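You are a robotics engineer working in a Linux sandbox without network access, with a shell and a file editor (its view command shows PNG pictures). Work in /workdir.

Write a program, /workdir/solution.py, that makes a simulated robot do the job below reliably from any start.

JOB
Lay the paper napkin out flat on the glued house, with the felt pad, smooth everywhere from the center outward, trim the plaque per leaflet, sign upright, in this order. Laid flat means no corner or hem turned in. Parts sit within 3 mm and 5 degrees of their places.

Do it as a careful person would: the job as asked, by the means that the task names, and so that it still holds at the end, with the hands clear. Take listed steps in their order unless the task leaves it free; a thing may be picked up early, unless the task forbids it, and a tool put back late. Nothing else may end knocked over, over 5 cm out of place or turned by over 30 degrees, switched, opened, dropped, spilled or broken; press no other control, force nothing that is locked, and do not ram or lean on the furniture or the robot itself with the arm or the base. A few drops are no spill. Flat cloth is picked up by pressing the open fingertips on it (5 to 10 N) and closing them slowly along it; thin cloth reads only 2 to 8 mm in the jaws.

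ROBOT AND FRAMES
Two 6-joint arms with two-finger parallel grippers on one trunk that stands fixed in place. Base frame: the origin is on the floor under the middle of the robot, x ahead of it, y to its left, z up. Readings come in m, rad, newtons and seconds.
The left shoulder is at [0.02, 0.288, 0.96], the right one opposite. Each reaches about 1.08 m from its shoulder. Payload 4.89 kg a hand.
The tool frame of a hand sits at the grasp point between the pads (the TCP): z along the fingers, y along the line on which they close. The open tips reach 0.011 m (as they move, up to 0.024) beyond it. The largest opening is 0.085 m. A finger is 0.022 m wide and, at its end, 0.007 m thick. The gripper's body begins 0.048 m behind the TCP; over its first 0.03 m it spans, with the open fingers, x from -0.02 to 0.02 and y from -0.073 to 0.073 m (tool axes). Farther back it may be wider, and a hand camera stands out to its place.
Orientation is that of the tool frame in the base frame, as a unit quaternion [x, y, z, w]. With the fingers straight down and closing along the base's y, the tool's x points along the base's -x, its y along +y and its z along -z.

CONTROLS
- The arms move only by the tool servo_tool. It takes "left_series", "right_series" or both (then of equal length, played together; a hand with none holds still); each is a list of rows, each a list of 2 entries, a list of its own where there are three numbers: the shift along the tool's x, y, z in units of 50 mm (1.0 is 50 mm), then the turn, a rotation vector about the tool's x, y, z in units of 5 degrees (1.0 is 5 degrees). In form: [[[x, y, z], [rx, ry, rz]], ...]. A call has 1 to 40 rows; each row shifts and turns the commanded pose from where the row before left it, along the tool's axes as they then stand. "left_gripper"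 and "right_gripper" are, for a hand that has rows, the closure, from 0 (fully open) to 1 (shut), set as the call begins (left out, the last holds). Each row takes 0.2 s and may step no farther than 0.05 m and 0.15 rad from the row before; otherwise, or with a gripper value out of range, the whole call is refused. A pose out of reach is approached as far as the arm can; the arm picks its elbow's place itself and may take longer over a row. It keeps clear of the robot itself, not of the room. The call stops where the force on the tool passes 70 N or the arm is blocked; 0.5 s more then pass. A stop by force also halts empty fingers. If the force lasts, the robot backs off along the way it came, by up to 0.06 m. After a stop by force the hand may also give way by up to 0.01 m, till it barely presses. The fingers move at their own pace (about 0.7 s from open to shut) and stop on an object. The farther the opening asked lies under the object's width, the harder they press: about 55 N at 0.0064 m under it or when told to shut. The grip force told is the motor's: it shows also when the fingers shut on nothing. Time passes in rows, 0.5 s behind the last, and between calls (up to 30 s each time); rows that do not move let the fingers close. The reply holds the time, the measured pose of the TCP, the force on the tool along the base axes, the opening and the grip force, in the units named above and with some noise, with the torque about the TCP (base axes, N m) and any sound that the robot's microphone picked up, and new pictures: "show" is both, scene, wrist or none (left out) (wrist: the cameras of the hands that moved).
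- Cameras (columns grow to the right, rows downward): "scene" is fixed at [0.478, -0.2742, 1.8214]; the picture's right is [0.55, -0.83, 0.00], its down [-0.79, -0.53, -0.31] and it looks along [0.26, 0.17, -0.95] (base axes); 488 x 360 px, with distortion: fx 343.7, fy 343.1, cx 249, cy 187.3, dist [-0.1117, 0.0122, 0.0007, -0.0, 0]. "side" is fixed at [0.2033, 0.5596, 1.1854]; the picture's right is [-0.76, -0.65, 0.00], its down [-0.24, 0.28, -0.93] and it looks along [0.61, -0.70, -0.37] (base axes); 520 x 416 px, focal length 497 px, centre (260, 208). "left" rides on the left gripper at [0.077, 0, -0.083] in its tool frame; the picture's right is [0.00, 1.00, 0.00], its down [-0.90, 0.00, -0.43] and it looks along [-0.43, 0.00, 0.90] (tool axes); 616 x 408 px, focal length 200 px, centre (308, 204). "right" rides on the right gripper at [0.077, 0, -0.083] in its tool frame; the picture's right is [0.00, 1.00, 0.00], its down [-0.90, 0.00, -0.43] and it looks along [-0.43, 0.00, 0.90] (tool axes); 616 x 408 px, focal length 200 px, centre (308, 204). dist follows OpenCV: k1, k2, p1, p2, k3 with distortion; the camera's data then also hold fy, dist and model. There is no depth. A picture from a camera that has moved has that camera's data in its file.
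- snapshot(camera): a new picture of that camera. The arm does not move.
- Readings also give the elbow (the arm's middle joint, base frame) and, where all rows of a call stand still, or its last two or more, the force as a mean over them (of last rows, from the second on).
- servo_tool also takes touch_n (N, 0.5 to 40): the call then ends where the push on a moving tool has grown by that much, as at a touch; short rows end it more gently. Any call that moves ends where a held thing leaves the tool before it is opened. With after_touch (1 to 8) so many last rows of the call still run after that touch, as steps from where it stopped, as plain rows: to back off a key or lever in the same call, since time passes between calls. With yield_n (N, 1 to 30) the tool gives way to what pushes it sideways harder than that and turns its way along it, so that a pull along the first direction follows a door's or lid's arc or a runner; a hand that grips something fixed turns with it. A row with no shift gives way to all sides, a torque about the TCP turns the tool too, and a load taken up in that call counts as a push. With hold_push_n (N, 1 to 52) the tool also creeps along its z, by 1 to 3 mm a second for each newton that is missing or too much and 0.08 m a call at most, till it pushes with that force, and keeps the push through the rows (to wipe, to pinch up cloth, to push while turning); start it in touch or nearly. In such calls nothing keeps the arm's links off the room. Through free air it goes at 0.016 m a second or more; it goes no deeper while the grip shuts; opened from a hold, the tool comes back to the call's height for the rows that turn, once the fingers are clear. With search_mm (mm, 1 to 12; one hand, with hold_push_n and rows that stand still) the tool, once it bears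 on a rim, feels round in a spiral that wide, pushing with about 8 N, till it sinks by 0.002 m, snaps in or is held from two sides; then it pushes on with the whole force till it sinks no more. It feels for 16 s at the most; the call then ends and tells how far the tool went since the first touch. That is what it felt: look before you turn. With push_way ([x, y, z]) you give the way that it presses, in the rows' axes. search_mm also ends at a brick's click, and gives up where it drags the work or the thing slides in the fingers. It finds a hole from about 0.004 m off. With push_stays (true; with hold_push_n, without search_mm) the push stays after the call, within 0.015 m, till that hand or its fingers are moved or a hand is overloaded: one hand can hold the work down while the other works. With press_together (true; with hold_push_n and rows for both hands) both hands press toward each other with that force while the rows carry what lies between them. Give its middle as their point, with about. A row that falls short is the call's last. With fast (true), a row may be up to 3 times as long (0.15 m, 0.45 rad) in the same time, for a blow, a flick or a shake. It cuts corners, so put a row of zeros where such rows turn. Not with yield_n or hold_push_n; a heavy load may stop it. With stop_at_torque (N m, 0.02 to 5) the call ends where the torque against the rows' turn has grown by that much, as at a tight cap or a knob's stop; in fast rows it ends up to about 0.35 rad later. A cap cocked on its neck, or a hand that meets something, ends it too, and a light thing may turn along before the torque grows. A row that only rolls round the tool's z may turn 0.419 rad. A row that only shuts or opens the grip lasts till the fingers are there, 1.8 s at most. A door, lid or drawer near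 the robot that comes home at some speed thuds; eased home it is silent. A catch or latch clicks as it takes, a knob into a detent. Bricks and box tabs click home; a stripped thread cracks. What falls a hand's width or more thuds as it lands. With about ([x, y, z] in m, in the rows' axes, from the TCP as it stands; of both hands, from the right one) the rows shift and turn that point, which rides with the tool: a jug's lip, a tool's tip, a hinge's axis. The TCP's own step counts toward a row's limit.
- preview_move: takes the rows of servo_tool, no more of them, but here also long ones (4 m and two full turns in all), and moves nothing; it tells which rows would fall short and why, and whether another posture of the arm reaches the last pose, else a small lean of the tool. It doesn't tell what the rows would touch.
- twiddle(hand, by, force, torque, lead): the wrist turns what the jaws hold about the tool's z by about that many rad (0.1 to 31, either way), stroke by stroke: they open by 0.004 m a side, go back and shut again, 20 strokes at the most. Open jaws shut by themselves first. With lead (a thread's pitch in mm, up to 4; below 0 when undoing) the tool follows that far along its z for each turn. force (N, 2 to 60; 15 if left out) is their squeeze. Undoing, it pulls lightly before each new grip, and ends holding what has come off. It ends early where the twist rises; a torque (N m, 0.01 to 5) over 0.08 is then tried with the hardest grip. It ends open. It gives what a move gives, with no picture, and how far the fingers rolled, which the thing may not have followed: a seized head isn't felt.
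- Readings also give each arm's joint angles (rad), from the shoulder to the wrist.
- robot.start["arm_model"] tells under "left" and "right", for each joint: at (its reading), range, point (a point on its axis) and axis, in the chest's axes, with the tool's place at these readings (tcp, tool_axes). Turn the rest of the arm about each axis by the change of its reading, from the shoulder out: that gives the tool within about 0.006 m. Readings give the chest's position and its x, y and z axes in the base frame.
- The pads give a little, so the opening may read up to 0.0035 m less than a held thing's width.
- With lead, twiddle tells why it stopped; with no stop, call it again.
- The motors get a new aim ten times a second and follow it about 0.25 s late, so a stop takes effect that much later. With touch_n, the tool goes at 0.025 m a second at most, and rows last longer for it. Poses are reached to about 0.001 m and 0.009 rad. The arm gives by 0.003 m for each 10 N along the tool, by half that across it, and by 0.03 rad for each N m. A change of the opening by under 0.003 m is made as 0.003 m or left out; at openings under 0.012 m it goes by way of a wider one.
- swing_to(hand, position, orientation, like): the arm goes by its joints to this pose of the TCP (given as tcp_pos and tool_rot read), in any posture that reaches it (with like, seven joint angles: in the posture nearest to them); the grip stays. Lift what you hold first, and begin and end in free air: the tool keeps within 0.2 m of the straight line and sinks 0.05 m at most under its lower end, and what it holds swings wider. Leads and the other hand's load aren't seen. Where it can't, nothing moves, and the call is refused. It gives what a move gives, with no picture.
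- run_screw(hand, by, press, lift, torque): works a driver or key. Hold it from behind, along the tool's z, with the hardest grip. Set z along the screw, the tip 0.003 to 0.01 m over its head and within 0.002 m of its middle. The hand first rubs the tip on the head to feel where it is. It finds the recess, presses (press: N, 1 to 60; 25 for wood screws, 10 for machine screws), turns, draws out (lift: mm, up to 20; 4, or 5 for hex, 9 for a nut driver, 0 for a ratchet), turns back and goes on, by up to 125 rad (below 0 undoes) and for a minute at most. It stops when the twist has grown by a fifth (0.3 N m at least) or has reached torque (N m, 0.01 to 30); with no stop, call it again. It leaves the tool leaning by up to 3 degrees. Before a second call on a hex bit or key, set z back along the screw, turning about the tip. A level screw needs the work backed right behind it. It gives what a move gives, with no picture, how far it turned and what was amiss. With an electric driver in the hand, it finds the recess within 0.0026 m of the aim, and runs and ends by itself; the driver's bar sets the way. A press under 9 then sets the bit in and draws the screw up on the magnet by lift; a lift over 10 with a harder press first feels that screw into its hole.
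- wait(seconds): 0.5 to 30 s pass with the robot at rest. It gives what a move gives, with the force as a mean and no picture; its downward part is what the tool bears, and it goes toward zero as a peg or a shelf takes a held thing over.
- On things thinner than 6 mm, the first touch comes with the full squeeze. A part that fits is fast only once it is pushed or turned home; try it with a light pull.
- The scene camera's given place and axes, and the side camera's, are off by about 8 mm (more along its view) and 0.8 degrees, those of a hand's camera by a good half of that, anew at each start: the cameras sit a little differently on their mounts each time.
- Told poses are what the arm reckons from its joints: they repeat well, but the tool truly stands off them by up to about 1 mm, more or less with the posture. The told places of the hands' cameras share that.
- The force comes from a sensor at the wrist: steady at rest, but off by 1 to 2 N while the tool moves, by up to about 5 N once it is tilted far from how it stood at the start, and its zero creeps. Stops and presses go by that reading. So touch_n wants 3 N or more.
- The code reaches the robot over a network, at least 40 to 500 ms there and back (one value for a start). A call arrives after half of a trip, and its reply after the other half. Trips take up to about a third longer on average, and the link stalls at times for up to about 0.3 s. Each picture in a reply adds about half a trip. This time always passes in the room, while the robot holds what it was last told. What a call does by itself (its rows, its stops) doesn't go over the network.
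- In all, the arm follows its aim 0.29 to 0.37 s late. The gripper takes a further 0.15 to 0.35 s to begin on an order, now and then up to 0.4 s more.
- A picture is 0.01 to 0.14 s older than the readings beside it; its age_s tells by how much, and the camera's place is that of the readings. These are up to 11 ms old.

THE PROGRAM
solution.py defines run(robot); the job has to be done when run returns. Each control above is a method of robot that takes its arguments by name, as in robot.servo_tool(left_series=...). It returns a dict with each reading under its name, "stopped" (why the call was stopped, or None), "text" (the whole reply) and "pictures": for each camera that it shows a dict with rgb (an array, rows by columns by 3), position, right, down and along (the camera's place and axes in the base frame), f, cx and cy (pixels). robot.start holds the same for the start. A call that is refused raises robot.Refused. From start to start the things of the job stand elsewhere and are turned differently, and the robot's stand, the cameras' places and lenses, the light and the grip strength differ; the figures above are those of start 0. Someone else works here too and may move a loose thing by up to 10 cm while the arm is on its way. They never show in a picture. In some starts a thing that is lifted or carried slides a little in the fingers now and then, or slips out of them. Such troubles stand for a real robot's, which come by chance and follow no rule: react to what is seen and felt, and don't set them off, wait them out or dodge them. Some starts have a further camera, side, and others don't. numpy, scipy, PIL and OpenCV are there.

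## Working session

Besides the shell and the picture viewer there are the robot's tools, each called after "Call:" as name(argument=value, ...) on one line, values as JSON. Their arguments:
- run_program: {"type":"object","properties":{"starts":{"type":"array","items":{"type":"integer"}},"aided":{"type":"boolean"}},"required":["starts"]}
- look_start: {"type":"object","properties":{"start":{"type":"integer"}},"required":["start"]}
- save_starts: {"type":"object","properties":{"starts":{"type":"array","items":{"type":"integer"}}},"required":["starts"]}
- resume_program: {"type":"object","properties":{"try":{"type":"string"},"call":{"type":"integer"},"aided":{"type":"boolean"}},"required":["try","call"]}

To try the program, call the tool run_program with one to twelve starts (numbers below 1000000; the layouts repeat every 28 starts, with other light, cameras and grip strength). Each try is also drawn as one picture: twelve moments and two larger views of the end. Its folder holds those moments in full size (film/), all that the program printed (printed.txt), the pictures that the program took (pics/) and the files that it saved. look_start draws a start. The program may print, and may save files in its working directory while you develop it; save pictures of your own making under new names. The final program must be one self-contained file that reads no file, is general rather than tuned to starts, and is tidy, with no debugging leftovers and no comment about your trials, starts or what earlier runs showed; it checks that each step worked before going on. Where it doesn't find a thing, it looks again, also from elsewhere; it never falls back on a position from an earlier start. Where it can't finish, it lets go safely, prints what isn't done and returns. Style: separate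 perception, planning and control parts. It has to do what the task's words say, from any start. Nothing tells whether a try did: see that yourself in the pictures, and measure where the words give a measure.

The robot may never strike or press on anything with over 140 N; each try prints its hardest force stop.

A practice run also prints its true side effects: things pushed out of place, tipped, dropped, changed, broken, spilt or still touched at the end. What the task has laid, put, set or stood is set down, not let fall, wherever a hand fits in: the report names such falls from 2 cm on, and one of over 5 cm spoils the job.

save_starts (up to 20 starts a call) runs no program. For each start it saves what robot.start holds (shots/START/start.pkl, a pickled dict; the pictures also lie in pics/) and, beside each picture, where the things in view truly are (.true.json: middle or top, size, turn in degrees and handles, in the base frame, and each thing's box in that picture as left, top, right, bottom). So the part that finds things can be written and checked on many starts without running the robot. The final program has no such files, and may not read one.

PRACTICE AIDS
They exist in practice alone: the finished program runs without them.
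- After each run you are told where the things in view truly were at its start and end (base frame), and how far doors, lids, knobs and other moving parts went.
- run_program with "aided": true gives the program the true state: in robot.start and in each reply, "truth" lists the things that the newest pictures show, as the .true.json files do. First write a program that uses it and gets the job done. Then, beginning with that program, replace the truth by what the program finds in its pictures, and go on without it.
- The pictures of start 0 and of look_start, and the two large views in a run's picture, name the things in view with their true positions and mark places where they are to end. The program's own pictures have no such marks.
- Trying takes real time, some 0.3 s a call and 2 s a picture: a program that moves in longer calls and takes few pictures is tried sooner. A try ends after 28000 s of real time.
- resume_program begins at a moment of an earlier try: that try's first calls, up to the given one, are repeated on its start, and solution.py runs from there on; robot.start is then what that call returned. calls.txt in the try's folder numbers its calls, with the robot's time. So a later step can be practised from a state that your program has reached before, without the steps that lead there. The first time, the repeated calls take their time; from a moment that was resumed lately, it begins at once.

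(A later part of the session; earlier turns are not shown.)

```bash
cd /workdir && cat src/d_kin.py src/f_arm.py dev/collect.py dev/lib.py dev/data.py
```

```text
# ======================================================================================
# Planning
# ======================================================================================

class Kinematics:
    """One arm in closed form: a waist, two long links in a plane, and a three-joint wrist."""

    def __init__(self, model, chest):
        points = np.array(model["point"]) + chest
        axes = np.array(model["axis"])
        tool = pose_of(np.array(model["tcp"]) + chest, np.array(model["tool_axes"]).T)
        self.shoulder = np.array([*points[0, :2], points[1, 2]])
        self.links = [np.linalg.norm(np.cross(points[j] - points[i], axes[1]))
                      for i, j in ((1, 3), (3, 4))]
        self.sideways = (points[6] - self.shoulder) @ axes[1]
        self.wrist_link = abs((points[6] - points[5]) @ axes[5])
        self.tool_length = (tool[:3, 3] - points[5]) @ tool[:3, 2]
        self.roll_limit = np.degrees(model["range"][6][1])

    def _wrist(self, position, pointing):
        """The wrist's centre, the axis of the long links' joints, and the axis between them."""
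        centre = position - self.tool_length * pointing
        x, y = centre[:2] - self.shoulder[:2]
        heading = np.arctan2(y, x) - np.arcsin(np.clip(self.sideways / np.hypot(x, y), -1, 1))
        hinge = np.array([-np.sin(heading), np.cos(heading), 0.0])
        return centre, hinge, unit(np.cross(pointing, hinge))

    def joints(self, pose):
        """The centres of the three wrist joints, from the tool inward."""
        centre, hinge, ahead = self._wrist(pose[:3, 3], pose[:3, 2])
        middle = centre - self.wrist_link * ahead
        return np.array([centre, middle, middle - self.sideways * hinge])

    def spare_reach(self, pose):
        return sum(self.links) - np.linalg.norm(self.joints(pose)[2] - self.shoulder)

    def roll(self, pose):
        """The last joint's angle from the middle of its range."""
        ahead = self._wrist(pose[:3, 3], pose[:3, 2])[2]
        return np.degrees(np.arctan2(ahead @ pose[:3, 1], -ahead @ pose[:3, 0]))

    def reaches(self, pose, spare=12 * MM):
        return self.spare_reach(pose) > spare and abs(self.roll(pose)) < self.roll_limit - 5

    def between(self, start, end, share):
        """A pose on the straight way from start to end that keeps the last joint in its range."""
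        position = start[:3, 3] + share * (end[:3, 3] - start[:3, 3])
        pointing = unit(start[:3, 2] + share * (end[:3, 2] - start[:3, 2]))
        roll = self.roll(start) + share * (self.roll(end) - self.roll(start))
        ahead = self._wrist(position, pointing)[2]
        x = -turned(np.radians(roll) * pointing) @ ahead
        return pose_of(position, np.column_stack([x, np.cross(pointing, x), pointing]))


# ======================================================================================
# Control
# ======================================================================================

ROW_TIME = 0.2
STILL = [[0, 0, 0], [0, 0, 0]]


class Link:
    """The robot and its newest readings."""

    def __init__(self, robot):
        self.robot = robot
        self.readings = dict(robot.start)

    def servo(self, **arguments):
        reply = self.robot.servo_tool(**arguments)
        self.readings.update(reply)
        return reply


class Arm:
    """Moves one hand and takes pictures with its camera."""

    def __init__(self, link, side):
        start = link.robot.start
        self.link, self.side = link, side
        self.kinematics = Kinematics(start["arm_model"][side], np.array(start["chest position"]))
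        self.home = self.pose

    @property
    def pose(self):
        rotation = Rotation.from_quat(self.link.readings[self.side + "_tool_rot"]).as_matrix()
        return pose_of(self.link.readings[self.side + "_tcp_pos"], rotation)

    @property
    def opening(self):
        return self.link.readings[self.side + "_width"]

    @property
    def force(self):
        return np.array(self.link.readings[self.side + "_ft_force"])

    def rows(self, goals, speed, turn_speed=40.0):
        rows, here = [], self.pose
        for goal in goals:
            start = here
            roll = abs(self.kinematics.roll(goal) - self.kinematics.roll(start))
            turn = roll + np.degrees(np.linalg.norm(goal[:3, 2] - start[:3, 2])) * 1.2
            count = int(max(distance(start, goal) / speed, turn / turn_speed) / ROW_TIME) + 1
            for step in range(1, count + 1):
                there = self.kinematics.between(start, goal, step / count)
                change = inverse(here) @ there
                rows.append([list(change[:3, 3] / 0.05), list(np.degrees(turn_of(change)) / 5)])
                here = there
        return rows

    def play(self, rows, opening=None, **options):
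        """Runs the rows and tells why they were stopped, if they were."""
        if opening is not None:
            options[self.side + "_gripper"] = float(np.clip(1 - opening / FULL_OPENING, 0, 1))
        for first in range(0, len(rows), 40):
            reply = self.link.servo(**{self.side + "_series": rows[first:first + 40]}, **options)
            if reply["stopped"]:
                return reply["stopped"]
        return None

    def move(self, *goals, speed=0.2, opening=None):
        stopped = self.play(self.rows(goals, speed, 35.0) + [STILL], opening)
        if stopped:
            print("stopped", stopped)

import pickle
def camera_at(position, yaw, lean):
    R=hand_down(yaw,lean); return pose_of(np.array(position)-R@[0.077,0,-0.083],R)
def look_pose(target, yaw, lean, height, off=8):
    a=np.radians(lean+off); d=np.array([np.cos(np.radians(yaw)),np.sin(np.radians(yaw)),0])
    return camera_at(np.array(target)+height*(UP-np.tan(a)*d),yaw,lean)
def run(robot):
    link=Link(robot); arms={h:Arm(link,h) for h in HANDS}; log=[]
    def snap(h,tag):
        r=robot.snapshot(camera=h); a=arms[h]
        log.append(dict(tag=tag,side=h,picture=r['pictures'][h],tool=a.pose,opening=a.opening,truth=r.get('truth')))
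    truth={}
    for h in HANDS: snap(h,'start')
    for h,ys in (('right',(-0.12,-0.30,-0.48)),('left',(0.06,0.24,0.42))):
        for y in ys:
            if h=='right' and y==-0.12: arms['left'].move(camera_at((0.55,0.35,1.14),0,0))
            mid=abs(y) in (0.30,0.24); arms[h].move(camera_at((0.76 if mid else 0.62,y,1.13),0,-8 if mid else 8)); snap(h,'survey')
    T={}
    for e in log:
        for t in e['truth']: T[(t['name'],tuple(np.round(t.get('centre',t.get('top')),2)))]=t
    P=[t for t in T.values() if t['name']=='plaque'][0]; c=np.r_[P['centre'][:2],0.778]
    for h in HANDS:
        a=arms[h]; s=1 if h=='right' else -1; back=a.pose
        for yaw,lean,height in ((0,10,0.26),(-90*s,-5,0.2),(0,0,0.17),(75*s,15,0.2),(170*s,-15,0.24)):
            for extra in range(0,40,5):
                opts=[look_pose(c,yaw,lean+e,height) for e in (extra,-extra)]
                opts=[o for o in opts if a.kinematics.reaches(o)]
                if opts: break
            else: print('no view',h,yaw); continue
            a.move(opts[0]); snap(h,'calib')
        a.move(camera_at((0.68,-0.3*s,1.13),0,8))
        for t in T.values():
            if t['name'] in ('plaque','glued house','gold tree','tiny house','leaflet') or 'tray' in t['name'] or 'base' in t['name']: continue
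            c2=np.array(t['centre'])
            if (c2[1]>0.04)!=(h=='left'): continue
            for lean in range(0,45,5):
                o=look_pose(c2,0,lean,0.19)
                if a.kinematics.reaches(o): a.move(o); snap(h,'close '+t['name']); break
        a.move(camera_at((0.6,-0.35*s,1.13),0,8))
    pickle.dump(dict(log=log,start={k:v for k,v in robot.start.items() if k!='pictures'}),open('data.pkl','wb'))
import glob as _g
exec(''.join(open(f).read() for f in sorted(_g.glob('/workdir/src/[a-e]_*.py')))+open('/workdir/dev/data.py').read())
import time
def mkviews(D):
    eyes={}; V=[]
    for e in D['log']:
        h=e['side']
        if h not in eyes: eyes[h]=Eye(inverse(e['tool'])@camera_pose(e['picture']))
        v=View(e['picture'],eyes[h],e['opening']); v.tag=e['tag']; v.side=h; V.append(v)
    for h in eyes: eyes[h].wood=table_tint([v for v in V if v.side==h and v.tag=='survey'])
    return eyes,V
def err(shape,p,T):
    d=inverse(T)@p; per=360/shape.symmetry
    return d[:2,3]*1e3,(yaw_of(d)+per/2)%per-per/2
def calibrated(D,show=False):
    eyes,V=mkviews(D); P={}; I=np.eye(4)
    f=sightings(HOUSE,[v for v in V if v.tag=='survey'],WORKTOP,count=2)[0]
    for h in HANDS:
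        g=fit_pose([(HOUSE,I)],f.pose,[v for v in V if v.side==h and v.tag=='calib'],searches=(16,8,4,2),calibrate=True)
        g=fit_pose([(HOUSE,I),(BOARD,I)],g.pose,[v for v in V if v.side==h and v.tag in('calib','survey')],searches=(4,2,2),calibrate=True)
        P[h]=g.pose; T=[T for s,T in D['things'] if s is HOUSE][0]
        if show: print(h,eyes[h].wood.round(2),'%.2f %.2f'%(f.support,g.support),'cam',(eyes[h].error[:3,3]*1e3).round(1),np.degrees(turn_of(eyes[h].error)).round(2),'house',np.round(g.pose[:2,3]*1e3-T[:2,3]*1e3,1),'%.2f'%err(HOUSE,g.pose,T)[1])
    return eyes,V,P
def cached(d):
    import os
    if not os.path.exists(d+'/cal.pkl'):
        D=load(d); eyes,V,P=calibrated(D); pickle.dump(({h:eyes[h].error for h in eyes},P),open(d+'/cal.pkl','wb'))
    D=load(d); eyes,V=mkviews(D); E,P=pickle.load(open(d+'/cal.pkl','rb'))
    for h in eyes: eyes[h].error=E[h]
    return D,eyes,V,P
def overlay(v,things,s=2,mask=True):
    im=cv2.resize(v.rgb[...,::-1].astype(np.uint8),None,fx=s,fy=s,interpolation=cv2.INTER_CUBIC); cl=v.clear()
    if mask:
        c,_=cv2.findContours(cv2.resize(v.clear(0),None,fx=s,fy=s,interpolation=cv2.INTER_NEAREST),cv2.RETR_LIST,cv2.CHAIN_APPROX_NONE); cv2.drawContours(im,c,-1,(0,255,255),1)
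    for sh,T in things:
        for p in contour(sh,T,v,cl)[1]: cv2.circle(im,tuple(np.round((p*s-0.5)*16).astype(int)),12,(255,0,255),-1,shift=4)
    return im
def sheet(ims,cols,name='v/a.png'):
    H=max(i.shape[0] for i in ims); W=max(i.shape[1] for i in ims); M=np.zeros((-(-len(ims)//cols)*H,cols*W,3),np.uint8)
    for k,i in enumerate(ims): M[k//cols*H:k//cols*H+i.shape[0],k%cols*W:k%cols*W+i.shape[1]]=i if i.ndim==3 else i[...,None]
    cv2.imwrite('/workdir/'+name,M)
import pickle,glob,sys
np.set_printoptions(precision=4,suppress=True,linewidth=200)
NAMES={'chimney':CHIMNEY,'roof slat':SLAT,'flat tree':TREE,'star':STAR,'snowflake disc':DISC,'noel sign':SIGN,'felt pad':PAD,'plaque':HOUSE,'paper napkin':NAPKIN}
def truth_pose(t):
    sh=NAMES[t['name']]
    if sh is NAPKIN:
        C=np.array(t['own_corners']); d=C[1]+C[2]-C[0]-C[3]; yaw=np.degrees(np.arctan2(d[1],d[0]))
        return upright(*C[:,:2].mean(0),TABLE if C[0,2]<0.76 else 0.778,yaw)@upright(0,0.030)
    off=(sh.outline.max(0)+sh.outline.min(0))/2 if sh is not HOUSE else np.zeros(2)
    return upright(*t['centre'][:2],t['foot_top_z'][0],t['yaw'])@upright(*-off)
def load(d):
    D=pickle.load(open(d+'/data.pkl','rb')); T={}
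    for e in D['log']:
        for t in e['truth']:
            if t['name'] in NAMES: T[(t['name'],tuple(np.round(t['centre'],2)))]=(NAMES[t['name']],truth_pose(t))
    D['things']=list(T.values()); return D
RUNS=sorted(glob.glob('runs/046_*')+glob.glob('runs/047_*'))
```

```bash
cd /workdir && cat exp/base.py && cat exp/e31.py exp/e32.py exp/e33.py dev/t6.py tools/truth.py
```

```text
import numpy as np, cv2, time, pickle
from scipy.spatial.transform import Rotation as Rot
np.set_printoptions(precision=4,suppress=True,linewidth=200)
DOWN=np.diag([-1.,1,-1])
def Rz(a): return Rot.from_euler('z',a).as_matrix()
def Ry(a): return Rot.from_euler('y',a).as_matrix()
def down(yaw,pitch=0): return Rz(np.radians(yaw))@Ry(-np.radians(pitch))@DOWN
class Bot:
    def __init__(s,robot):
        s.r=robot; s.last=robot.start
    def pose(s,h):
        return np.array(s.last[h+'_tcp_pos'],float),Rot.from_quat(s.last[h+'_tool_rot']).as_matrix()
    def rows(s,p,R,way,step=0.04,turn=0.13):
        out=[]
        for p1,R1 in way:
            p1=np.array(p1,float)
            rv=Rot.from_matrix(R.T@R1).as_rotvec()
            n=max(1,int(np.ceil(max(np.linalg.norm(p1-p)/step,np.linalg.norm(rv)/turn))))
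            d=(p1-p)/n
            for k in range(n):
                out.append([list(R.T@d/0.05),list(np.degrees(rv/n)/5)])
                R=R@Rot.from_rotvec(rv/n).as_matrix()
            p=p1
        return out
    def servo(s,h,rows,grip=None,**kw):
        for i in range(0,len(rows),40):
            a={h+'_series':rows[i:i+40]}
            if grip is not None: a[h+'_gripper']=grip
            s.last=s.r.servo_tool(**a,**kw)
            if s.last['stopped']: print('stopped',s.last['stopped']); break
        return s.last
    def go(s,h,way,grip=None,step=0.04,turn=0.13,still=0,**kw):
        p,R=s.pose(h)
        r=s.servo(h,s.rows(p,R,way,step,turn)+[[[0,0,0],[0,0,0]]]*still,grip,**kw)
        p,R=s.pose(h)
        print(h,'t',r['clock'],'at',p,'err',p-way[-1][0],'rot',np.degrees(Rot.from_matrix(R@way[-1][1].T).as_rotvec()),'F',r[h+'_ft_force'],'w',r[h+'_width'],'q',r[h+'_joint angles'])
        return r
    def snap(s,c):
        r=s.r.snapshot(camera=c); return r
Z=[[0,0,0],[0,0,0]]
def tr(r,name='paper napkin'):
    for t in r.get('truth',[]):
        if t['name']==name: print('   TRUTH',{k:v for k,v in t.items() if k!='box'})
def lookat(cam,target,yaw):
    cam=np.array(cam,float); d=np.array(target)-cam
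    pitch=np.degrees(np.arctan2(np.hypot(d[0],d[1]),-d[2]))-25.4
    R=down(np.degrees(np.arctan2(d[1],d[0])),pitch)
    return cam-R@np.array([0.077,0,-0.083]),R
def pinch(b,h,x,y,yaw,g0,z=0.74,N=7):
    b.go(h,[([x,y,z+0.08],down(yaw))],grip=g0)
    b.go(h,[([x,y,z+0.033],down(yaw))])
    b.go(h,[([x,y,z+0.01],down(yaw))],step=0.002,touch_n=4)
    r=b.servo(h,[Z]*5,hold_push_n=N)
    for g in np.linspace(g0,1,int(round((1-g0)/0.1))+1)[1:]:
        r=b.servo(h,[Z]*3,grip=float(g),hold_push_n=N); print(g,r[h+'_width'],r[h+'_tcp_pos'],r[h+'_ft_force'],r[h+'_finger_force'])
def tr(r,name='paper napkin'):
    for t in r.get('truth',[]):
        if t['name']==name: print('   TRUTH',{k:v for k,v in t.items() if k not in('box','name','corners')})
def rot2(a): a=np.radians(a); return np.array([[np.cos(a),-np.sin(a)],[np.sin(a),np.cos(a)]])
def quiet(b,h,way,**kw):
    p,R=b.pose(h); step=kw.pop('step',0.04)
    a={h+'_series':b.rows(p,R,way,step)}
    b.last=b.r.servo_tool(**a,**kw); return b.last
def st(b,h,tag=''):
    r=b.last; print(tag,r['clock'],r[h+'_tcp_pos'],'F',r[h+'_ft_force'],'T',r[h+'_wrist_torque'],'w',r[h+'_width'],r[h+'_finger_force'],r['stopped'],[l for l in r['text'].split('\n') if 'sound' in l or 'click' in l or 'heard' in l])
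STARTS= {0: [0.546, 0.133, 1.072, 0.539, -0.391, 1.01], 1: [0.534, 0.169, 1.047, 0.651, -0.313, 1.052], 2: [0.526, 0.195, 1.092, 0.541, -0.311, 1.066], 3: [0.54, 0.148, 1.071, 0.577, -0.344, 1.098], 4: [0.581, 0.127, 1.103, 0.511, -0.23, 1.109], 5: [0.542, 0.142, 1.022, 0.713, -0.28, 1.012], 6: [0.536, 0.165, 1.072, 0.636, -0.339, 1.112], 7: [0.558, 0.056, 1.032, 0.481, -0.358, 1.044], 8: [0.645, 0.291, 1.103, 0.641, -0.311, 1.036], 9: [0.666, 0.233, 1.052, 0.509, -0.235, 1.088], 10: [0.551, 0.104, 1.059, 0.504, -0.245, 1.073], 11: [0.529, 0.184, 1.105, 0.623, -0.325, 1.056], 12: [0.634, 0.204, 1.014, 0.655, -0.294, 1.052], 13: [0.651, 0.214, 1.012, 0.582, -0.269, 1.008], 14: [0.657, 0.216, 1.03, 0.644, -0.408, 1.077], 15: [0.534, 0.168, 1.068, 0.623, -0.396, 1.106], 16: [0.537, 0.161, 1.105, 0.636, -0.241, 1.097], 17: [0.55, 0.11, 1.063, 0.692, -0.395, 1.042], 18: [0.544, 0.139, 1.117, 0.622, -0.382, 1.026], 19: [0.599, 0.138, 1.063, 0.578, -0.309, 1.068], 20: [0.517, 0.216, 1.111, 0.622, -0.303, 1.07], 21: [0.583, 0.204, 1.109, 0.562, -0.227, 1.064], 22: [0.524, 0.2, 1.084, 0.551, -0.263, 1.067], 23: [0.593, 0.17, 1.074, 0.679, -0.398, 1.087], 24: [0.536, 0.166, 1.055, 0.593, -0.374, 1.073], 25: [0.546, 0.124, 1.118, 0.557, -0.259, 1.065], 26: [0.539, 0.153, 1.093, 0.519, -0.211, 1.111], 27: [0.591, 0.213, 1.11, 0.543, -0.246, 1.074], 28: [0.558, 0.057, 1.052, 0.577, -0.346, 1.053], 29: [0.597, 0.17, 1.078, 0.627, -0.402, 1.043], 30: [0.625, 0.153, 1.069, 0.642, -0.332, 1.064], 31: [0.548, 0.115, 1.038, 0.69, -0.32, 1.059], 32: [0.584, 0.218, 1.043, 0.575, -0.312, 1.054], 33: [0.542, 0.141, 1.076, 0.574, -0.301, 1.083], 34: [0.512, 0.227, 1.083, 0.609, -0.243, 1.03], 35: [0.543, 0.138, 1.024, 0.518, -0.289, 1.117], 36: [0.535, 0.164, 1.063, 0.667, -0.378, 1.097], 37: [0.599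, 0.269, 1.041, 0.526, -0.193, 1.087], 38: [0.568, 0.219, 1.091, 0.571, -0.307, 1.056], 39: [0.536, 0.164, 1.018, 0.606, -0.355, 1.043]}
def which(robot):
    v=np.r_[robot.start['left_tcp_pos'],robot.start['right_tcp_pos']]
    return min(STARTS,key=lambda k:np.abs(v-STARTS[k]).sum())
def thing(r,name):
    return [t for t in r.get('truth',[]) if t['name']==name][0]
def brief(r,PL,A,tag=''):
    try: t=thing(r,'paper napkin')
    except IndexError: print(tag,'unseen'); return
    C=np.array(t['own_corners']); q=(C[:,:2]-PL)@rot2(A)*1e3-np.array([(-54,-84),(54,-84),(54,24),(-54,24)])
    c=(np.array(t['centre'][:2])-PL)@rot2(A)*1e3-[0,-16]
    print(tag,'c',np.round(c).astype(int),'corners',np.round(q).astype(int).tolist(),'z',np.round(C[:,2]*1e3-778).astype(int),'top',round(t['top_z']*1e3-778),'open',t['lies_open'])
import builtins
_go=Bot.go
def go(s,h,way,grip=None,step=0.04,turn=0.13,still=0,**kw):
    p,R=s.pose(h)
    return s.servo(h,s.rows(p,R,way,step,turn)+[Z]*still,grip,**kw)
Bot.go=go
def servo(s,h,rows,grip=None,**kw):
    for i in range(0,len(rows),40):
        a={h+'_series':rows[i:i+40]}
        if grip is not None: a[h+'_gripper']=grip
        s.last=s.r.servo_tool(**a,**kw)
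        if s.last['stopped']:
            if 'as much as was asked' not in s.last['stopped']: print('stopped',s.last['stopped'])
            break
    return s.last
Bot.servo=servo

def wrap(a,p=180): return (a+p/2)%p-p/2
def getpad(b,h,robot,zg=0.782):
    t=thing(robot.start,'felt pad'); xy=t['centre'][:2]; yaw=wrap(t['yaw'])
    p,R=b.pose(h)
    b.go(h,[([p[0],p[1],max(p[2],0.88)],R),([*xy,0.88],down(yaw))],grip=0.3)
    b.go(h,[([*xy,zg],down(yaw))],step=0.02,still=2)
    b.servo(h,[Z]*4,grip=1)
    b.go(h,[([*xy,0.85],down(yaw))],step=0.02)
def nap(b,cam='scene'):
    try: t=thing(b.snap(cam),'paper napkin')
    except IndexError: return None
    return t
def moved(t0,t):
    if t is None: return 'unseen'
    d=(np.array(t['own_corners'])-t0['own_corners'])*1e3
    return 'd%s top%d o%.2f'%(np.round(d[:,:2].mean(0)).astype(int).tolist(),round(t['top_z']*1e3-np.min(np.array(t['own_corners'])[:,2])*1e3),t['lies_open'])
def tipext(w): return np.interp(w,[0,17,25,34,42.5,51,59,68,77,85],[23.9,24.3,24.1,23.4,21.9,20.6,19.1,16.8,13.8,10.9])/1e3
def hold(b,h,xy,z,yaw,pitch,w,N):
    R=down(yaw,pitch); a=np.radians(pitch)
    # lowest edge of the tips on the point
    off=R@np.array([0.011*(1 if pitch>0 else -1 if pitch<0 else 0)*-1,0,tipext(w)])
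    off2=R@np.array([0.011*(1 if pitch>0 else -1 if pitch<0 else 0),0,tipext(w)])
    off=off if off[2]<off2[2] else off2
    p=np.r_[xy,z]-off
    b.go(h,[(p+[0,0,0.06],R)],grip=1-w/85)
    b.go(h,[(p+[0,0,0.008],R)],step=0.02)
    b.go(h,[(p+[0,0,-0.01],R)],step=0.002,touch_n=4)
    way=list(R.T@[0,0,-1.])
    b.servo(h,[Z]*5,hold_push_n=N,push_way=way,push_stays=True); st(b,h,'hold')
def frames(robot):
    t=thing(robot.start,'plaque'); PL=np.array(t['centre'][:2]); A=t['yaw']
    N=np.array(thing(robot.start,'paper napkin')['own_corners'])[:2,:2].mean(0)+[0.084,0]
    return PL,A,N
def lay(b,h,PL,A,N,u=0,v=-8,w=19,yaw=0,lift=0.86):
    x,y=N+rot2(-90)@[u/1e3,v/1e3]; g0=1-w/85
    b.go(h,[([x,y,0.82],down(yaw))],grip=g0)
    b.go(h,[([x,y,0.773],down(yaw))])
    b.go(h,[([x,y,0.75],down(yaw))],step=0.002,touch_n=4)
    b.servo(h,[Z]*5,hold_push_n=7)
    for g in ((1+g0)/2,1): b.servo(h,[Z]*3,grip=float(g),hold_push_n=7)
    print('w',b.last[h+'_width'])
    b.go(h,[([x,y,lift],down(yaw))],step=0.02)
    X,Y=PL+rot2(A)@[u/1e3,v/1e3]; R=down(yaw+A+90)
    b.go(h,[([X,Y,lift],R)],step=0.02); brief(b.snap('right'),PL,A,'over')
    b.go(h,[([X,Y,0.812],R)],step=0.01)
    b.go(h,[([X,Y,0.79],R)],step=0.002,touch_n=4);brief(b.snap('right'),PL,A,'down')
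    b.servo(h,[Z]*3,hold_push_n=5)
    for g in ((1+g0)/2,g0):
        b.servo(h,[Z]*3,grip=g,hold_push_n=5)
    b.go(h,[([X,Y,0.84],R)],step=0.01); brief(b.snap('right'),PL,A,'free')
def spread(b,h,PL,A,u,v,yaw,w0,w1,N=4):
    X,Y=PL+rot2(A)@[u/1e3,v/1e3]; R=down(yaw+A+90); z=0.778+tipext(w0)
    b.go(h,[([X,Y,z+0.025],R)],grip=1-w0/85,still=2)
    b.go(h,[([X,Y,z+0.006],R)],step=0.01)
    b.go(h,[([X,Y,z-0.01],R)],step=0.002,touch_n=3)
    b.servo(h,[Z]*3,hold_push_n=N)
    for w in np.linspace(w0,w1,int(np.ceil((w1-w0)/5))+1)[1:]:
        b.servo(h,[Z]*4,grip=float(1-w/85),hold_push_n=N)
    b.go(h,[([X,Y,z+0.035],R)],step=0.01); brief(b.snap('right'),PL,A,'spread %d %d %d'%(u,v,yaw))
def stroke(b,h,PL,A,a,e,yaw,N,step=0.006,z=0.82,cam='right',R=None):
    R=down(A+90+yaw) if R is None else R
    P=PL+rot2(A)@np.array(a)/1e3; E=PL+rot2(A)@np.array(e)/1e3
    b.go(h,[([*P,z+0.015],R)])
    b.go(h,[([*P,z-0.01],R)],step=0.002,touch_n=3)
    b.servo(h,[Z]*3,hold_push_n=N); p,_=b.pose(h)
    r=quiet(b,h,[(p+np.r_[E-P,0],R)],step=step,hold_push_n=N)
    F=r[h+'_ft_force']; zz=r[h+'_tcp_pos'][2]
    b.go(h,[([*E,z+0.02],R)],step=0.02)
    brief(b.snap(cam),PL,A,'%s>%s N%s F%s z%.4f'%(a,e,N,F,zz))
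def Rx(a): return Rot.from_euler('x',a).as_matrix()
def hold2(b,h,xy,z,R,w,N):
    tips=np.array([[sx*0.011,sy*(w/2e3+0.007),tipext(w)] for sx in(-1,1) for sy in(-1,1)])@R.T
    low=tips[tips[:,2]<tips[:,2].min()+1e-4].mean(0)
    p=np.r_[xy,z]-low
    b.go(h,[(p+[0,0,0.05],R)],grip=1-w/85)
    b.go(h,[(p+[0,0,0.008],R)],step=0.02)
    b.go(h,[(p+[0,0,-0.01],R)],step=0.002,touch_n=4)
    b.servo(h,[Z]*5,hold_push_n=N,push_way=list(R.T@[0,0,-1.]),push_stays=True); st(b,h,'hold'); print(p)
def tstroke(b,h,PL,A,a,e,yaw,N,tilt,v=40,cam='right',up=0.042):
    P=PL+rot2(A)@np.array(a)/1e3; E=PL+rot2(A)@np.array(e)/1e3
    R=down(yaw); d=np.r_[E-P,0]; s=R[:,1]*np.sign(R[:,1]@d)
    Q=Rot.from_rotvec(np.cross([0,0,1],s)*np.radians(tilt)).as_matrix(); R=Q@R
    T=np.r_[P,0.778+0.015*abs(np.sin(np.radians(tilt)))]+Q@[0,0,up]
    p,_=b.pose(h)
    b.go(h,[(T+[0,0,0.02],R)]); b.go(h,[(T+[0,0,0.006],R)])
    b.go(h,[(T-[0,0,0.01],R)],step=0.002,touch_n=3)
    way=list(R.T@[0,0,-1.])
    b.servo(h,[Z]*3,hold_push_n=N,push_way=way); p,R1=b.pose(h)
    r=quiet(b,h,[(p+d,R1)],step=v*0.2/1e3,hold_push_n=N,push_way=way)
    F=r[h+'_ft_force']; zz=r[h+'_tcp_pos'][2]
    b.go(h,[(T+d+[0,0,0.025],R)],step=0.02)
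    brief(b.snap(cam),PL,A,'%s>%s N%s t%s F%s z%.4f'%(a,e,N,tilt,F,zz))
def unhold(b,h):
    p,R=b.pose(h); b.go(h,[(p+[0,0,0.03],R)],step=0.01)
def dab(b,h,PL,A,a,e,R,N,zt,rows=1):
    P=PL+rot2(A)@np.array(a)/1e3; E=PL+rot2(A)@np.array(e)/1e3
    off=-R[:,2]*0.042
    T=np.r_[P+off[:2],zt]; d=np.r_[E-P,0]
    p,_=b.pose(h)
    b.go(h,[([p[0],p[1],max(p[2],zt+0.018)],R),(T+[0,0,0.018],R),(T+[0,0,0.004],R)],step=0.03)
    b.go(h,[(T-[0,0,0.006],R)],step=0.0015,touch_n=3)
    way=list(R.T@[0,0,-1.])
    b.servo(h,[Z]*2+[[list(R.T@d/0.05/rows),[0,0,0]]]*rows,hold_push_n=N,push_way=way)
    return b.last[h+'_ft_force'][2],b.last[h+'_tcp_pos'][2]
def shuffle(b,h,PL,A,R,N,s,K,zt,cam='right'):
    c=np.array([0,-13.]); ends=np.array([(-42,-13),(42,-13),(0,62),(0,-62),(-42,-62),(40,28),(42,-62),(-40,28)])
    for k in range(K):
        for i,e in enumerate(ends):
            d=e-c; L=np.linalg.norm(d); d=d/L
            a=c+d*(L-s)*k/(K-1)
            F,z=dab(b,h,PL,A,a,a+d*s,R,N,zt)
            if i%2==1 or k==0:
                brief(b.snap(cam),PL,A,'%d %d F%.1f went%.1f'%(k,i,F,z))
def rub(b,h,PL,A,a,e,R,N,zt,v=30,cam='right'):
    P=PL+rot2(A)@np.array(a)/1e3; E=PL+rot2(A)@np.array(e)/1e3
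    off=-R[:,2]*0.042
    T=np.r_[P+off[:2],zt]; d=np.r_[E-P,0]
    b.go(h,[(T+[0,0,0.035],R)],step=0.03); b.go(h,[(T+[0,0,0.005],R)],step=0.02)
    b.go(h,[(T-[0,0,0.006],R)],step=0.0015,touch_n=3)
    way=list(R.T@[0,0,-1.]); rows=max(1,int(round(np.linalg.norm(d)*1e3/v/0.2)))
    b.servo(h,[Z]*3,hold_push_n=N,push_way=way); p0,_=b.pose(h)
    b.servo(h,[[list(R.T@d/0.05/rows),[0,0,0]]]*rows,hold_push_n=N,push_way=way)
    F=b.last[h+'_ft_force']; p,_=b.pose(h)
    b.go(h,[(p+[0,0,0.035],R)],step=0.02)
    r=b.snap(cam); brief(r,PL,A,'%s>%s N%s F%s went%s'%(a,e,N,F,np.round((p-p0)*1e3,1)))
    try: return thing(r,'paper napkin')['lies_open']>0.88
    except IndexError: return True
def dab(b,h,PL,A,a,e,R,N,zt,rows=1):
    P=PL+rot2(A)@np.array(a)/1e3; E=PL+rot2(A)@np.array(e)/1e3
    off=-R[:,2]*0.042
    T=np.r_[P+off[:2],zt]; d=np.r_[E-P,0]
    b.go(h,[(T+[0,0,0.03],R)],step=0.03); b.go(h,[(T+[0,0,0.004],R)],step=0.015)
    b.go(h,[(T-[0,0,0.006],R)],step=0.0015,touch_n=3)
    way=list(R.T@[0,0,-1.])
    b.servo(h,[Z]*2,hold_push_n=N,push_way=way); p0,_=b.pose(h)
    b.servo(h,[[list(R.T@d/0.05/rows),[0,0,0]]]*rows,hold_push_n=N,push_way=way)
    F=b.last[h+'_ft_force'][2]; p,R1=b.pose(h)
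    b.servo(h,[[list(R.T@[0,0,0.015]/0.05),[0,0,0]]]*2)
    return F,np.linalg.norm((p-p0)[:2])*1e3
def edge(b,h,PL,A,a,e,yaw,N,tilt,v=40,cam='right',up=0.042):
    # a,e: path of the contact edge; tilt>0 leading edge down, about the closing axis
    P=PL+rot2(A)@np.array(a)/1e3; E=PL+rot2(A)@np.array(e)/1e3
    R=down(yaw); d=np.r_[E-P,0]; s=R[:,0]*np.sign(R[:,0]@d)
    Q=Rot.from_rotvec(np.cross([0,0,1],s)*np.radians(tilt)).as_matrix(); R=Q@R
    T=np.r_[P,0.7787]+Q@(np.array([0,0,up])-s*0.025*np.sign(tilt))
    p,_=b.pose(h)
    b.go(h,[(T+[0,0,0.03],R)]); b.go(h,[(T+[0,0,0.005],R)],step=0.015)
    b.go(h,[(T-[0,0,0.01],R)],step=0.002,touch_n=3)
    way=list(R.T@[0,0,-1.])
    b.servo(h,[Z]*3,hold_push_n=N,push_way=way); p,R1=b.pose(h)
    r=quiet(b,h,[(p+d,R1)],step=v*0.2/1e3,hold_push_n=N,push_way=way)
    F=r[h+'_ft_force']; zz=r[h+'_tcp_pos'][2]-T[2]
    b.servo(h,[[list(R.T@[0,0,0.015]/0.05),[0,0,0]]]*2)
    brief(b.snap(cam),PL,A,'%s>%s N%s t%s F%s z%.4f'%(a,e,N,tilt,F,zz))
def att(yaw,pitch,roll): return Rz(np.radians(yaw))@Ry(-np.radians(pitch))@Rx(np.radians(roll))@DOWN
def trial(b,h,PL,A,R,N,s=8,up=0.042,cam='right',dirs=((0,1),(0,-1),(1,0),(-1,0))):
    pts=np.array([[sx*0.025,sy*0.015,up] for sx in(-1,1) for sy in(-1,1)])@R.T
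    zt=0.7785-pts[:,2].min(); mid=pts.mean(0); out=[]
    t0=thing(b.snap(cam),'paper napkin')
    for d in dirs:
        P=PL+rot2(A)@[0,-0.013]; D=np.r_[rot2(A)@np.array(d)*s/1e3,0]
        T=np.r_[P-mid[:2],zt]
        b.go(h,[(T+[0,0,0.03],R)],step=0.03); b.go(h,[(T+[0,0,0.004],R)],step=0.015)
        b.go(h,[(T-[0,0,0.008],R)],step=0.0015,touch_n=3)
        way=list(R.T@[0,0,-1.])
        b.servo(h,[Z]*3,hold_push_n=N,push_way=way)
        r=b.servo(h,[[list(R.T@D/0.05/2),[0,0,0]]]*2,hold_push_n=N,push_way=way)
        b.servo(h,[[list(R.T@[0,0,0.015]/0.05),[0,0,0]]]*2)
        t=thing(b.snap(cam),'paper napkin')
        m=(np.array(t['centre'][:2])-t0['centre'][:2])@rot2(A)*1e3; t0=t
        out.append('%3d,%3d top%2d F%.0f z%.1f'%(*np.round(m),t['top_z']*1e3-778,r[h+'_ft_force'][2],(r[h+'_tcp_pos'][2]-zt)*1e3))
    return ' | '.join(out),t['lies_open']>0.96 and t['top_z']<0.778+0.014
def topview(b,h,PL,A,z=0.875):
    R=down(0,-10); c=np.r_[PL+rot2(A)@[0,-0.005],0.778]
    cam=c+[-0.045,0,0.125]
    b.go(h,[(cam-R@[0.077,0,-0.083],R)],grip=0,still=1,show='wrist')
def brief(r,PL,A,tag=''):
    try: t=thing(r,'paper napkin')
    except IndexError: print(tag,'unseen'); return
    C=np.array(t['own_corners']); Q=(C[:,:2]-PL)@rot2(A)*1e3; q=Q-np.array([(-54,-84),(54,-84),(54,24),(-54,24)])
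    c=(np.array(t['centre'][:2])-PL)@rot2(A)*1e3-[0,-16]
    L=[np.linalg.norm(Q[i]-Q[(i+1)%4])-108 for i in range(4)]
    print(tag,'c',np.round(c).astype(int),'rot %.0f'%np.degrees(np.arctan2(*(Q[1]+Q[2]-Q[0]-Q[3])[::-1])),'BRTL',np.round(L).astype(int),'z',np.round(C[:,2]*1e3-778).astype(int),'top',round(t['top_z']*1e3-778),'open',t['lies_open'])
def watcher(b,PL):
    b.go('right',[([PL[0]-0.06,PL[1]-0.22,0.95],down(-90,-30)),([PL[0]-0.015,PL[1]-0.15,0.86],down(-90,-62))],grip=0)
def pick(b,h,N,u=0,v=-8,w=19,yaw=0,lift=0.86):
    x,y=N+rot2(-90)@[u/1e3,v/1e3]; g0=1-w/85
    b.go(h,[([x,y,0.82],down(yaw))],grip=g0)
    b.go(h,[([x,y,0.773],down(yaw))])
    b.go(h,[([x,y,0.75],down(yaw))],step=0.002,touch_n=4)
    b.servo(h,[Z]*5,hold_push_n=7)
    for g in ((1+g0)/2,1): b.servo(h,[Z]*3,grip=float(g),hold_push_n=7)
    print('w',b.last[h+'_width'])
    b.go(h,[([x,y,lift],down(yaw))],step=0.02)
def spread(b,h,PL,A,u,v,yaw,w0,w1,N=4,dw=5):
    X,Y=PL+rot2(A)@[u/1e3,v/1e3]; R=down(yaw+A+90); z=0.778+tipext(w0)
    b.go(h,[([X,Y,z+0.03],R)],grip=1-w0/85,still=2)
    b.go(h,[([X,Y,z+0.006],R)],step=0.01)
    b.go(h,[([X,Y,z-0.01],R)],step=0.002,touch_n=3)
    b.servo(h,[Z]*3,hold_push_n=N)
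    for w in np.linspace(w0,w1,int(np.ceil((w1-w0)/dw))+1)[1:]:
        b.servo(h,[Z]*4,grip=float(1-w/85),hold_push_n=N)
    b.go(h,[([X,Y,z+0.045],R)],step=0.01); brief(b.snap('right'),PL,A,'spread %d %d %d'%(u,v,yaw))
def softpad(b,h,xy,yaw,g=0.684,zg=0.782):
    p,R=b.pose(h)
    b.go(h,[([p[0],p[1],max(p[2],0.88)],R),([*xy,0.88],down(yaw))],grip=0.3)
    b.go(h,[([*xy,zg],down(yaw))],step=0.02,still=2)
    b.servo(h,[Z]*6,grip=g); print('pad',b.last[h+'_width'],b.last[h+'_finger_force'])
    b.go(h,[([*xy,0.86],down(yaw))],step=0.01)
def softpad(b,h,g=0.684,zg=0.782,cross=0):
    p,R=b.pose(h)
    b.go(h,[([p[0],p[1],0.92],R),([0.74,0.24,0.95],down(0))],grip=0.3)
    for k in range(3):
        t=thing(b.snap(h),'felt pad'); xy=t['centre'][:2]; yaw=wrap(t['yaw']+cross)
        b.go(h,[([*xy,0.86],down(yaw))],grip=0.3 if not cross else 0.1)
        if np.allclose(thing(b.snap(h),'felt pad')['centre'][:2],xy,atol=0.002): break
    b.go(h,[([*xy,zg],down(yaw))],step=0.02,still=2)
    b.servo(h,[Z]*6,grip=g); print('pad',b.last[h+'_width'],b.last[h+'_finger_force'])
    b.go(h,[([*xy,0.86],down(yaw))],step=0.01)
def softpad(b,h,g=0.684,zg=0.782,cross=0):
    p,R=b.pose(h)
    b.go(h,[([p[0],p[1],0.92],R),([0.74,0.24,0.95],down(0))],grip=0.3)
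    for k in range(4):
        t=thing(b.snap(h),'felt pad'); xy=t['centre'][:2]; yaw=wrap(t['yaw']+cross)
        b.go(h,[([*xy,0.86],down(yaw))],grip=0.3 if not cross else 0.1)
        for z in (0.84,0.82,0.80,zg):
            b.go(h,[([*xy,z],down(yaw))],step=0.02)
            L=[t for t in b.snap(h)['truth'] if t['name']=='felt pad']
            ok=bool(L) and np.allclose(L[0]['centre'][:2],xy,atol=0.002)
            if not ok: print('moved at',z); break
        if ok: break
        b.go(h,[([*xy,0.92],down(yaw))])
    b.servo(h,[Z]*6,grip=g); print('pad',b.last[h+'_width'],b.last[h+'_finger_force'])
    b.go(h,[([*xy,0.86],down(yaw))],step=0.01)
def sh(b,h,PL,A,a,d,R,N,zt,v=25,up=0.016):
    P=PL+rot2(A)@np.array(a)/1e3; D=np.r_[rot2(A)@np.array(d)/1e3,0]
    T=np.r_[P,zt]; p,_=b.pose(h)
    b.go(h,[([p[0],p[1],max(p[2],zt+up)],R),(T+[0,0,up],R),(T+[0,0,0.002],R)],step=0.02,still=1)
    rows=max(1,int(round(np.linalg.norm(d)/v/0.2)))
    b.servo(h,[Z]*3,hold_push_n=N); p0,_=b.pose(h)
    r=b.servo(h,[[list(R.T@D/0.05/rows),[0,0,0]]]*rows,hold_push_n=N); p,_=b.pose(h)
    F=r[h+'_ft_force'][2]
    b.servo(h,[[[0,0,-up/2/0.05],[0,0,0]]]*2)
    return F,p[2]
def rings(b,h,PL,A,R,N,zt,s=10,K=5,v=25):
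    c=np.array([0,-12.]); ends=np.array([(-41,-12),(41,-12),(0,60),(0,-61),(-41,-61),(33,34),(41,-61),(-33,34)])
    for k in range(K):
        for i in range(0,8,2):
            out=[]
            d=(ends[i]-ends[i+1]); d=d/np.linalg.norm(d)*s
            for e,dd in ((ends[i],d),(ends[i+1],-d)):
                a=c+(e-dd-c)*k/(K-1)
                F,z=sh(b,h,PL,A,a,dd,R,N,zt,v); out.append('F%.0f z%.1f'%(F,(z-zt)*1e3))
            r=b.snap('right'); brief(r,PL,A,'%d%d %s'%(k,i//2,' '.join(out)))
            t=thing(r,'paper napkin')
            if t['lies_open']<0.9 or np.linalg.norm(t['centre'][:2]-PL-rot2(A)@[0,-0.016])>0.02: return
def press(b,h,PL,A,a,R,N,zt,up=0.02,hold=3):
    P=PL+rot2(A)@np.array(a)/1e3
    T=np.r_[P,zt]; p,_=b.pose(h)
    b.go(h,[([p[0],p[1],max(p[2],zt+up)],R),(T+[0,0,up],R),(T+[0,0,0.002],R)],step=0.02,still=1)
    r=b.servo(h,[Z]*hold,hold_push_n=N); p,_=b.pose(h)
    F=r[h+'_ft_force'][2]
    b.servo(h,[[[0,0,-up/2/0.05],[0,0,0]]]*2)
    return F,p[2]
def state(r,PL,A):
    t=thing(r,'paper napkin'); C=np.array(t['own_corners']); Q=(C[:,:2]-PL)@rot2(A)*1e3
    L=np.array([np.linalg.norm(Q[i]-Q[(i+1)%4])-108 for i in range(4)])
    return (np.array(t['centre'][:2])-PL)@rot2(A)*1e3-[0,-16],L,t['top_z']*1e3-778,t['lies_open']
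def sh(b,h,PL,A,a,d,R,N,zt,v=25,up=0.016):
    P=PL+rot2(A)@np.array(a)/1e3; D=np.r_[rot2(A)@np.array(d)/1e3,0]
    T=np.r_[P,zt]; p,_=b.pose(h)
    b.go(h,[([p[0],p[1],max(p[2],zt+up)],R),(T+[0,0,up],R),(T+[0,0,0.002],R)],step=0.02,still=1)
    rows=max(1,int(round(np.linalg.norm(d)/v/0.2)))
    b.servo(h,[Z]*(3 if N<8 else 8),hold_push_n=N); p0,_=b.pose(h)
    r=b.servo(h,[[list(R.T@D/0.05/rows),[0,0,0]]]*rows,hold_push_n=N); p,_=b.pose(h)
    F=r[h+'_ft_force'][2]
    b.servo(h,[[[0,0,-(up+N*0.0003)/2/0.05],[0,0,0]]]*2)
    return F,(p-p0)[:2]@rot2(A)*1e3
def probe(b,h,PL,A,R,zt,configs,s=8,dirs=((1,0),(-1,0),(0,1),(0,-1))):
    c0,L0,_,_=state(b.snap('right'),PL,A)
    for N,v in configs:
        out=[]
        for d in dirs:
            F,m=sh(b,h,PL,A,(0,-12),np.array(d)*s,R,N,zt,v)
            c,L,top,op=state(b.snap('right'),PL,A)
            out.append('%3.0f,%3.0f>%3.0f,%3.0f'%(*m,*(c-c0))); c0=c
            if op<0.9 or np.linalg.norm(c)>25: break
        print('N%g v%g F%.0f'%(N,v,F),' |'.join(out),np.round(L).astype(int),'top%.0f'%top)
        if op<0.9 or np.linalg.norm(c)>25: break
def rings(b,h,PL,A,R,N,zt,s=10,K=5,v=25,dz=0):
    c=np.array([0,-12.]); ends=np.array([(-41,-12),(41,-12),(0,56),(0,-61),(-41,-61),(33,30),(41,-61),(-33,30)])
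    for k in range(K):
        out=[]
        for i in range(0,8,2):
            d=(ends[i]-ends[i+1]); d=d/np.linalg.norm(d)*s
            for e,dd in ((ends[i],d),(ends[i+1],-d)):
                sh(b,h,PL,A,c+(e-dd-c)*k/(K-1),dd,R,N,zt,v)
            try: cc,L,top,op=state(b.snap('right'),PL,A)
            except IndexError: cc,L,top,op=state(b.snap('scene'),PL,A)
            out.append('%s t%.0f'%(np.round(L).astype(int).tolist(),top+dz))
            if op<0.9 or np.linalg.norm(cc)>20: break
        print(k,' '.join(out),np.round(cc))
        if op<0.9 or np.linalg.norm(cc)>20: return
def pick2(b,h,N0,u=0,v=-70,w=19,wc=0,N=5,n=3,yaw=0,lift=0.88):
    x,y=N0+rot2(-90)@[u/1e3,v/1e3]; g0=1-w/85
    b.go(h,[([x,y,0.82],down(yaw))],grip=g0)
    b.go(h,[([x,y,0.773],down(yaw))])
    b.go(h,[([x,y,0.75],down(yaw))],step=0.002,touch_n=3)
    b.servo(h,[Z]*6,hold_push_n=N)
    for g in np.linspace(g0,1-wc/85,n+1)[1:]: b.servo(h,[Z]*3,grip=float(g),hold_push_n=N)
    b.go(h,[([x,y,lift],down(yaw))],step=0.02)
    return u,v,g0
def put2(b,h,PL,A,u,v,g0,z=0.778):
    X,Y=PL+rot2(A)@[u/1e3,v/1e3]; R=down(A+90)
    b.go(h,[([X,Y,0.88],R)],step=0.02)
    b.go(h,[([X,Y,z+0.034],R)],step=0.01)
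    b.go(h,[([X,Y,z+0.012],R)],step=0.002,touch_n=3)
    b.servo(h,[Z]*3,hold_push_n=4)
    for g in ((1+g0)/2,g0): b.servo(h,[Z]*3,grip=g,hold_push_n=4)
    b.go(h,[([X,Y,0.85],R)],step=0.01); brief(b.snap('right'),PL,A,'free')
def run(robot):
    b=Bot(robot); h='left'; k=which(robot); PL,A,N=frames(robot); z=0.778
    if k in (1,4):
        PL,A,z=N,-90,0.74
    watcher(b,PL)
    if k!=1: put2(b,h,PL,A,*pick2(b,h,N),z)
    softpad(b,h,0.683,0.768); R=down(A+90); zt=z+0.0275
    b.go(h,[([PL[0],PL[1],0.86],R)],step=0.02)
    if k in (5,8):
        for a in ((0,-12),(0,-40),(0,-62),(-20,-62),(20,-62),(-40,-62),(40,-62),(-25,-12),(25,-12),(0,30)): press(b,h,PL,A,a,R,8,zt,hold=6)
        brief(b.snap('right'),PL,A,'pressed')
    rings(b,h,PL,A,R,4,zt,s=8,dz=(0.778-z)*1e3)
def run(robot):
    b=Bot(robot); h='left'; b.servo(h,[Z])
    PL,A=np.array([0.765,0.012]),-92; R=down(A+90)
    rings(b,h,PL,A,R,4,0.8055,s=S,K=6)
S=2.5
def run(robot):
    b=Bot(robot); h='left'; b.servo(h,[Z])
    PL,A=np.array([0.765,0.012]),-92; R=down(A+90)
    b.go(h,[([PL[0],PL[1]+0.05,0.84],R)],step=0.02)
    hold2(b,'right',PL+rot2(A)@[0.028,-0.020],0.778,down(A,-55),50,6)
    brief(b.snap('right'),PL,A,'held')
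    for a,e in (((-5,-13),(-42,-13)),((-5,-13),(-42,-61)),((-5,-13),(-33,30)),((-5,-13),(-10,55)),((-5,-13),(-10,-61))):
        if not rub(b,h,PL,A,a,e,R,3,0.8055,v=20): break
    unhold(b,'right'); brief(b.snap('right'),PL,A,'free')
exec(open('dev/lib.py').read())
I=np.eye(4); ims=[]
for d in RUNS:
    D,eyes,V,P=cached(d); S=[v for v in V if v.tag=='survey']; t=time.time(); out=[]
    for sh,T in D['things']:
        if sh in (SIGN,DISC):
            for C in ([v for v in V if v.tag.startswith('close')],S):
                v=min(C,key=lambda v:np.linalg.norm(v.project(T[:3,3])-[308,140]))
                for yaw in ((0,180) if sh is SIGN else (17,)):
                    g=fit_pose([(sh,I)],T@upright(yaw=yaw),[v]); out.append('%.1f'%err(sh,read_marking(sh,g.pose,v),T)[1])
    known=[(s,T) for s,T in D['things']]+[(BOARD,P['left'])]
    corner,tops=survey_clutter([v for v in V if v.tag in('survey','start')],known)
    print(d[5:],out,corner,len(tops),'%.1f'%(time.time()-t))
    A=Area((0.45,-0.85),(1.2,0.65),0.0025); im=np.zeros((*A.points.shape[:2],3),np.uint8)
    for s,T in known: im[covered(s,T,A,0)]=(90,40,40)
    for p in tops[np.argsort(tops[:,2])]:
        c=cv2.applyColorMap(np.uint8([[min((p[2]-TABLE)*1500,255)]]),cv2.COLORMAP_JET)[0,0]; i,j=np.round(A.index(p)).astype(int); im[j:j+2,i:i+2]=c
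    ims.append(np.ascontiguousarray(im.transpose(1,0,2)[::-1,::-1]))
sheet(ims,3)
import json,glob,numpy as np
def things(k):
    out={}
    for f in sorted(glob.glob(f'/workdir/shots/{k}/pics/*.true.json')):
        for t in json.load(open(f))['things']:
            n=t['name']; key=n
            c=t.get('centre',t.get('top'))
            if n in('roof slat','flat tree'):
                for i in (1,2):
                    key=f'{n} {i}'
                    if key not in out or np.allclose(out[key]['centre'],c,atol=0.003): break
            out.setdefault(key,t)
    return out
if __name__=='__main__':
    for k in range(28):
        T=things(k); s=f'{k:2d}'
        for n in ('plaque','paper napkin','felt pad','snowflake disc'):
            t=T.get(n); s+=f"  {n[:6]} {t['centre'][0]:.3f},{t['centre'][1]:.3f},{t.get('yaw',0):.0f}" if t else '  --'
        print(s)
```

View /workdir/start0/pics/000_scene.png

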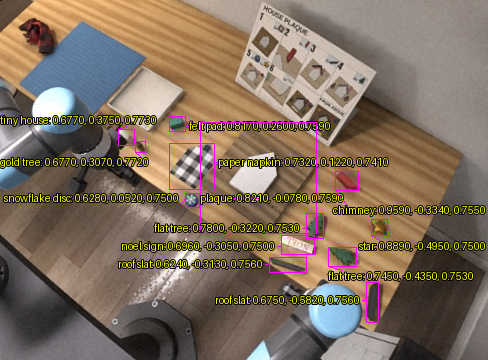

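```bash
cd /workdir && ls v | head -80; cat shots/0/pics/000_scene.true.json | head -c 5000; ls runs | tail -30
```

```text
a.png
b.png
c.png
leaflet.png
{"time_s": 0.0, "things": [{"name": "paper napkin", "centre": [0.732, 0.122, 0.741], "corners": [[0.664, 0.068, 0.74], [0.832, 0.122, 0.74], [0.832, 0.122, 0.74], [0.664, 0.176, 0.74]], "top_z": 0.743, "own_corners": [[0.664, 0.176, 0.74], [0.664, 0.068, 0.74], [0.772, 0.068, 0.74], [0.772, 0.176, 0.741]], "lies_open": 1.0, "box": [169, 143, 214, 189]}, {"name": "glued house", "top": [0.809, -0.078, 0.778], "size": [0.108, 0.145], "yaw": -92.0}, {"name": "felt pad", "centre": [0.817, 0.26, 0.759], "size": [0.05, 0.03, 0.039], "yaw": 142.0, "tilt": 0, "foot_top_z": [0.74, 0.779], "box": [169, 116, 185, 131]}, {"name": "plaque", "centre": [0.821, -0.078, 0.759], "size": [0.27, 0.28, 0.038], "yaw": -92.0, "tilt": 0, "foot_top_z": [0.74, 0.778], "box": [200, 122, 316, 233]}, {"name": "roof slat", "centre": [0.624, -0.313, 0.756], "size": [0.115, 0.014, 0.032], "yaw": -74.0, "tilt": 0, "foot_top_z": [0.74, 0.772], "box": [269, 257, 306, 272]}, {"name": "roof slat", "centre": [0.675, -0.582, 0.756], "size": [0.115, 0.014, 0.032], "yaw": -158.0, "tilt": 0, "foot_top_z": [0.74, 0.772], "box": [366, 282, 378, 322]}, {"name": "chimney", "centre": [0.959, -0.334, 0.755], "size": [0.022, 0.077, 0.03], "yaw": -16.0, "tilt": 0, "foot_top_z": [0.74, 0.77], "box": [335, 171, 358, 190]}, {"name": "flat tree", "centre": [0.78, -0.322, 0.753], "size": [0.05, 0.082, 0.026], "yaw": -85.0, "tilt": 0, "foot_top_z": [0.74, 0.766], "box": [306, 213, 323, 238]}, {"name": "flat tree", "centre": [0.745, -0.435, 0.753], "size": [0.05, 0.082, 0.026], "yaw": 5.0, "tilt": 0, "foot_top_z": [0.74, 0.766], "box": [328, 247, 356, 266]}, {"name": "star",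 "centre": [0.889, -0.495, 0.75], "size": [0.049, 0.047, 0.02], "yaw": -143.0, "tilt": 0, "foot_top_z": [0.74, 0.76], "box": [371, 219, 387, 235]}, {"name": "snowflake disc", "centre": [0.628, 0.052, 0.75], "size": [0.042, 0.042, 0.02], "yaw": 174.0, "tilt": 0, "foot_top_z": [0.74, 0.76], "box": [185, 193, 199, 207]}, {"name": "noel sign", "centre": [0.696, -0.305, 0.75], "size": [0.1, 0.026, 0.02], "yaw": 103.0, "tilt": 0, "foot_top_z": [0.74, 0.76], "box": [281, 235, 314, 254]}, {"name": "gold tree", "centre": [0.677, 0.307, 0.772], "size": [0.025, 0.025, 0.065], "yaw": -180.0, "tilt": 0, "foot_top_z": [0.74, 0.805], "box": [135, 141, 145, 152]}, {"name": "tiny house", "centre": [0.677, 0.375, 0.773], "size": [0.044, 0.02, 0.066], "yaw": -84.0, "tilt": 0, "foot_top_z": [0.74, 0.806], "box": [118, 129, 134, 145]}]}034_start12
034_start3
034_start4
034_start5
034_start6
034_start8
035_start6
036_start6
037_start6
038_start6
039_start6
040_start6
041_start6
042_start6
043_start1
043_start4
043_start5
043_start8
044_start5
045_start5
046_start0
046_start2
047_start35
047_start37
047_start38
047_start42
047_start43
047_start49
047_start59
047_start69
```

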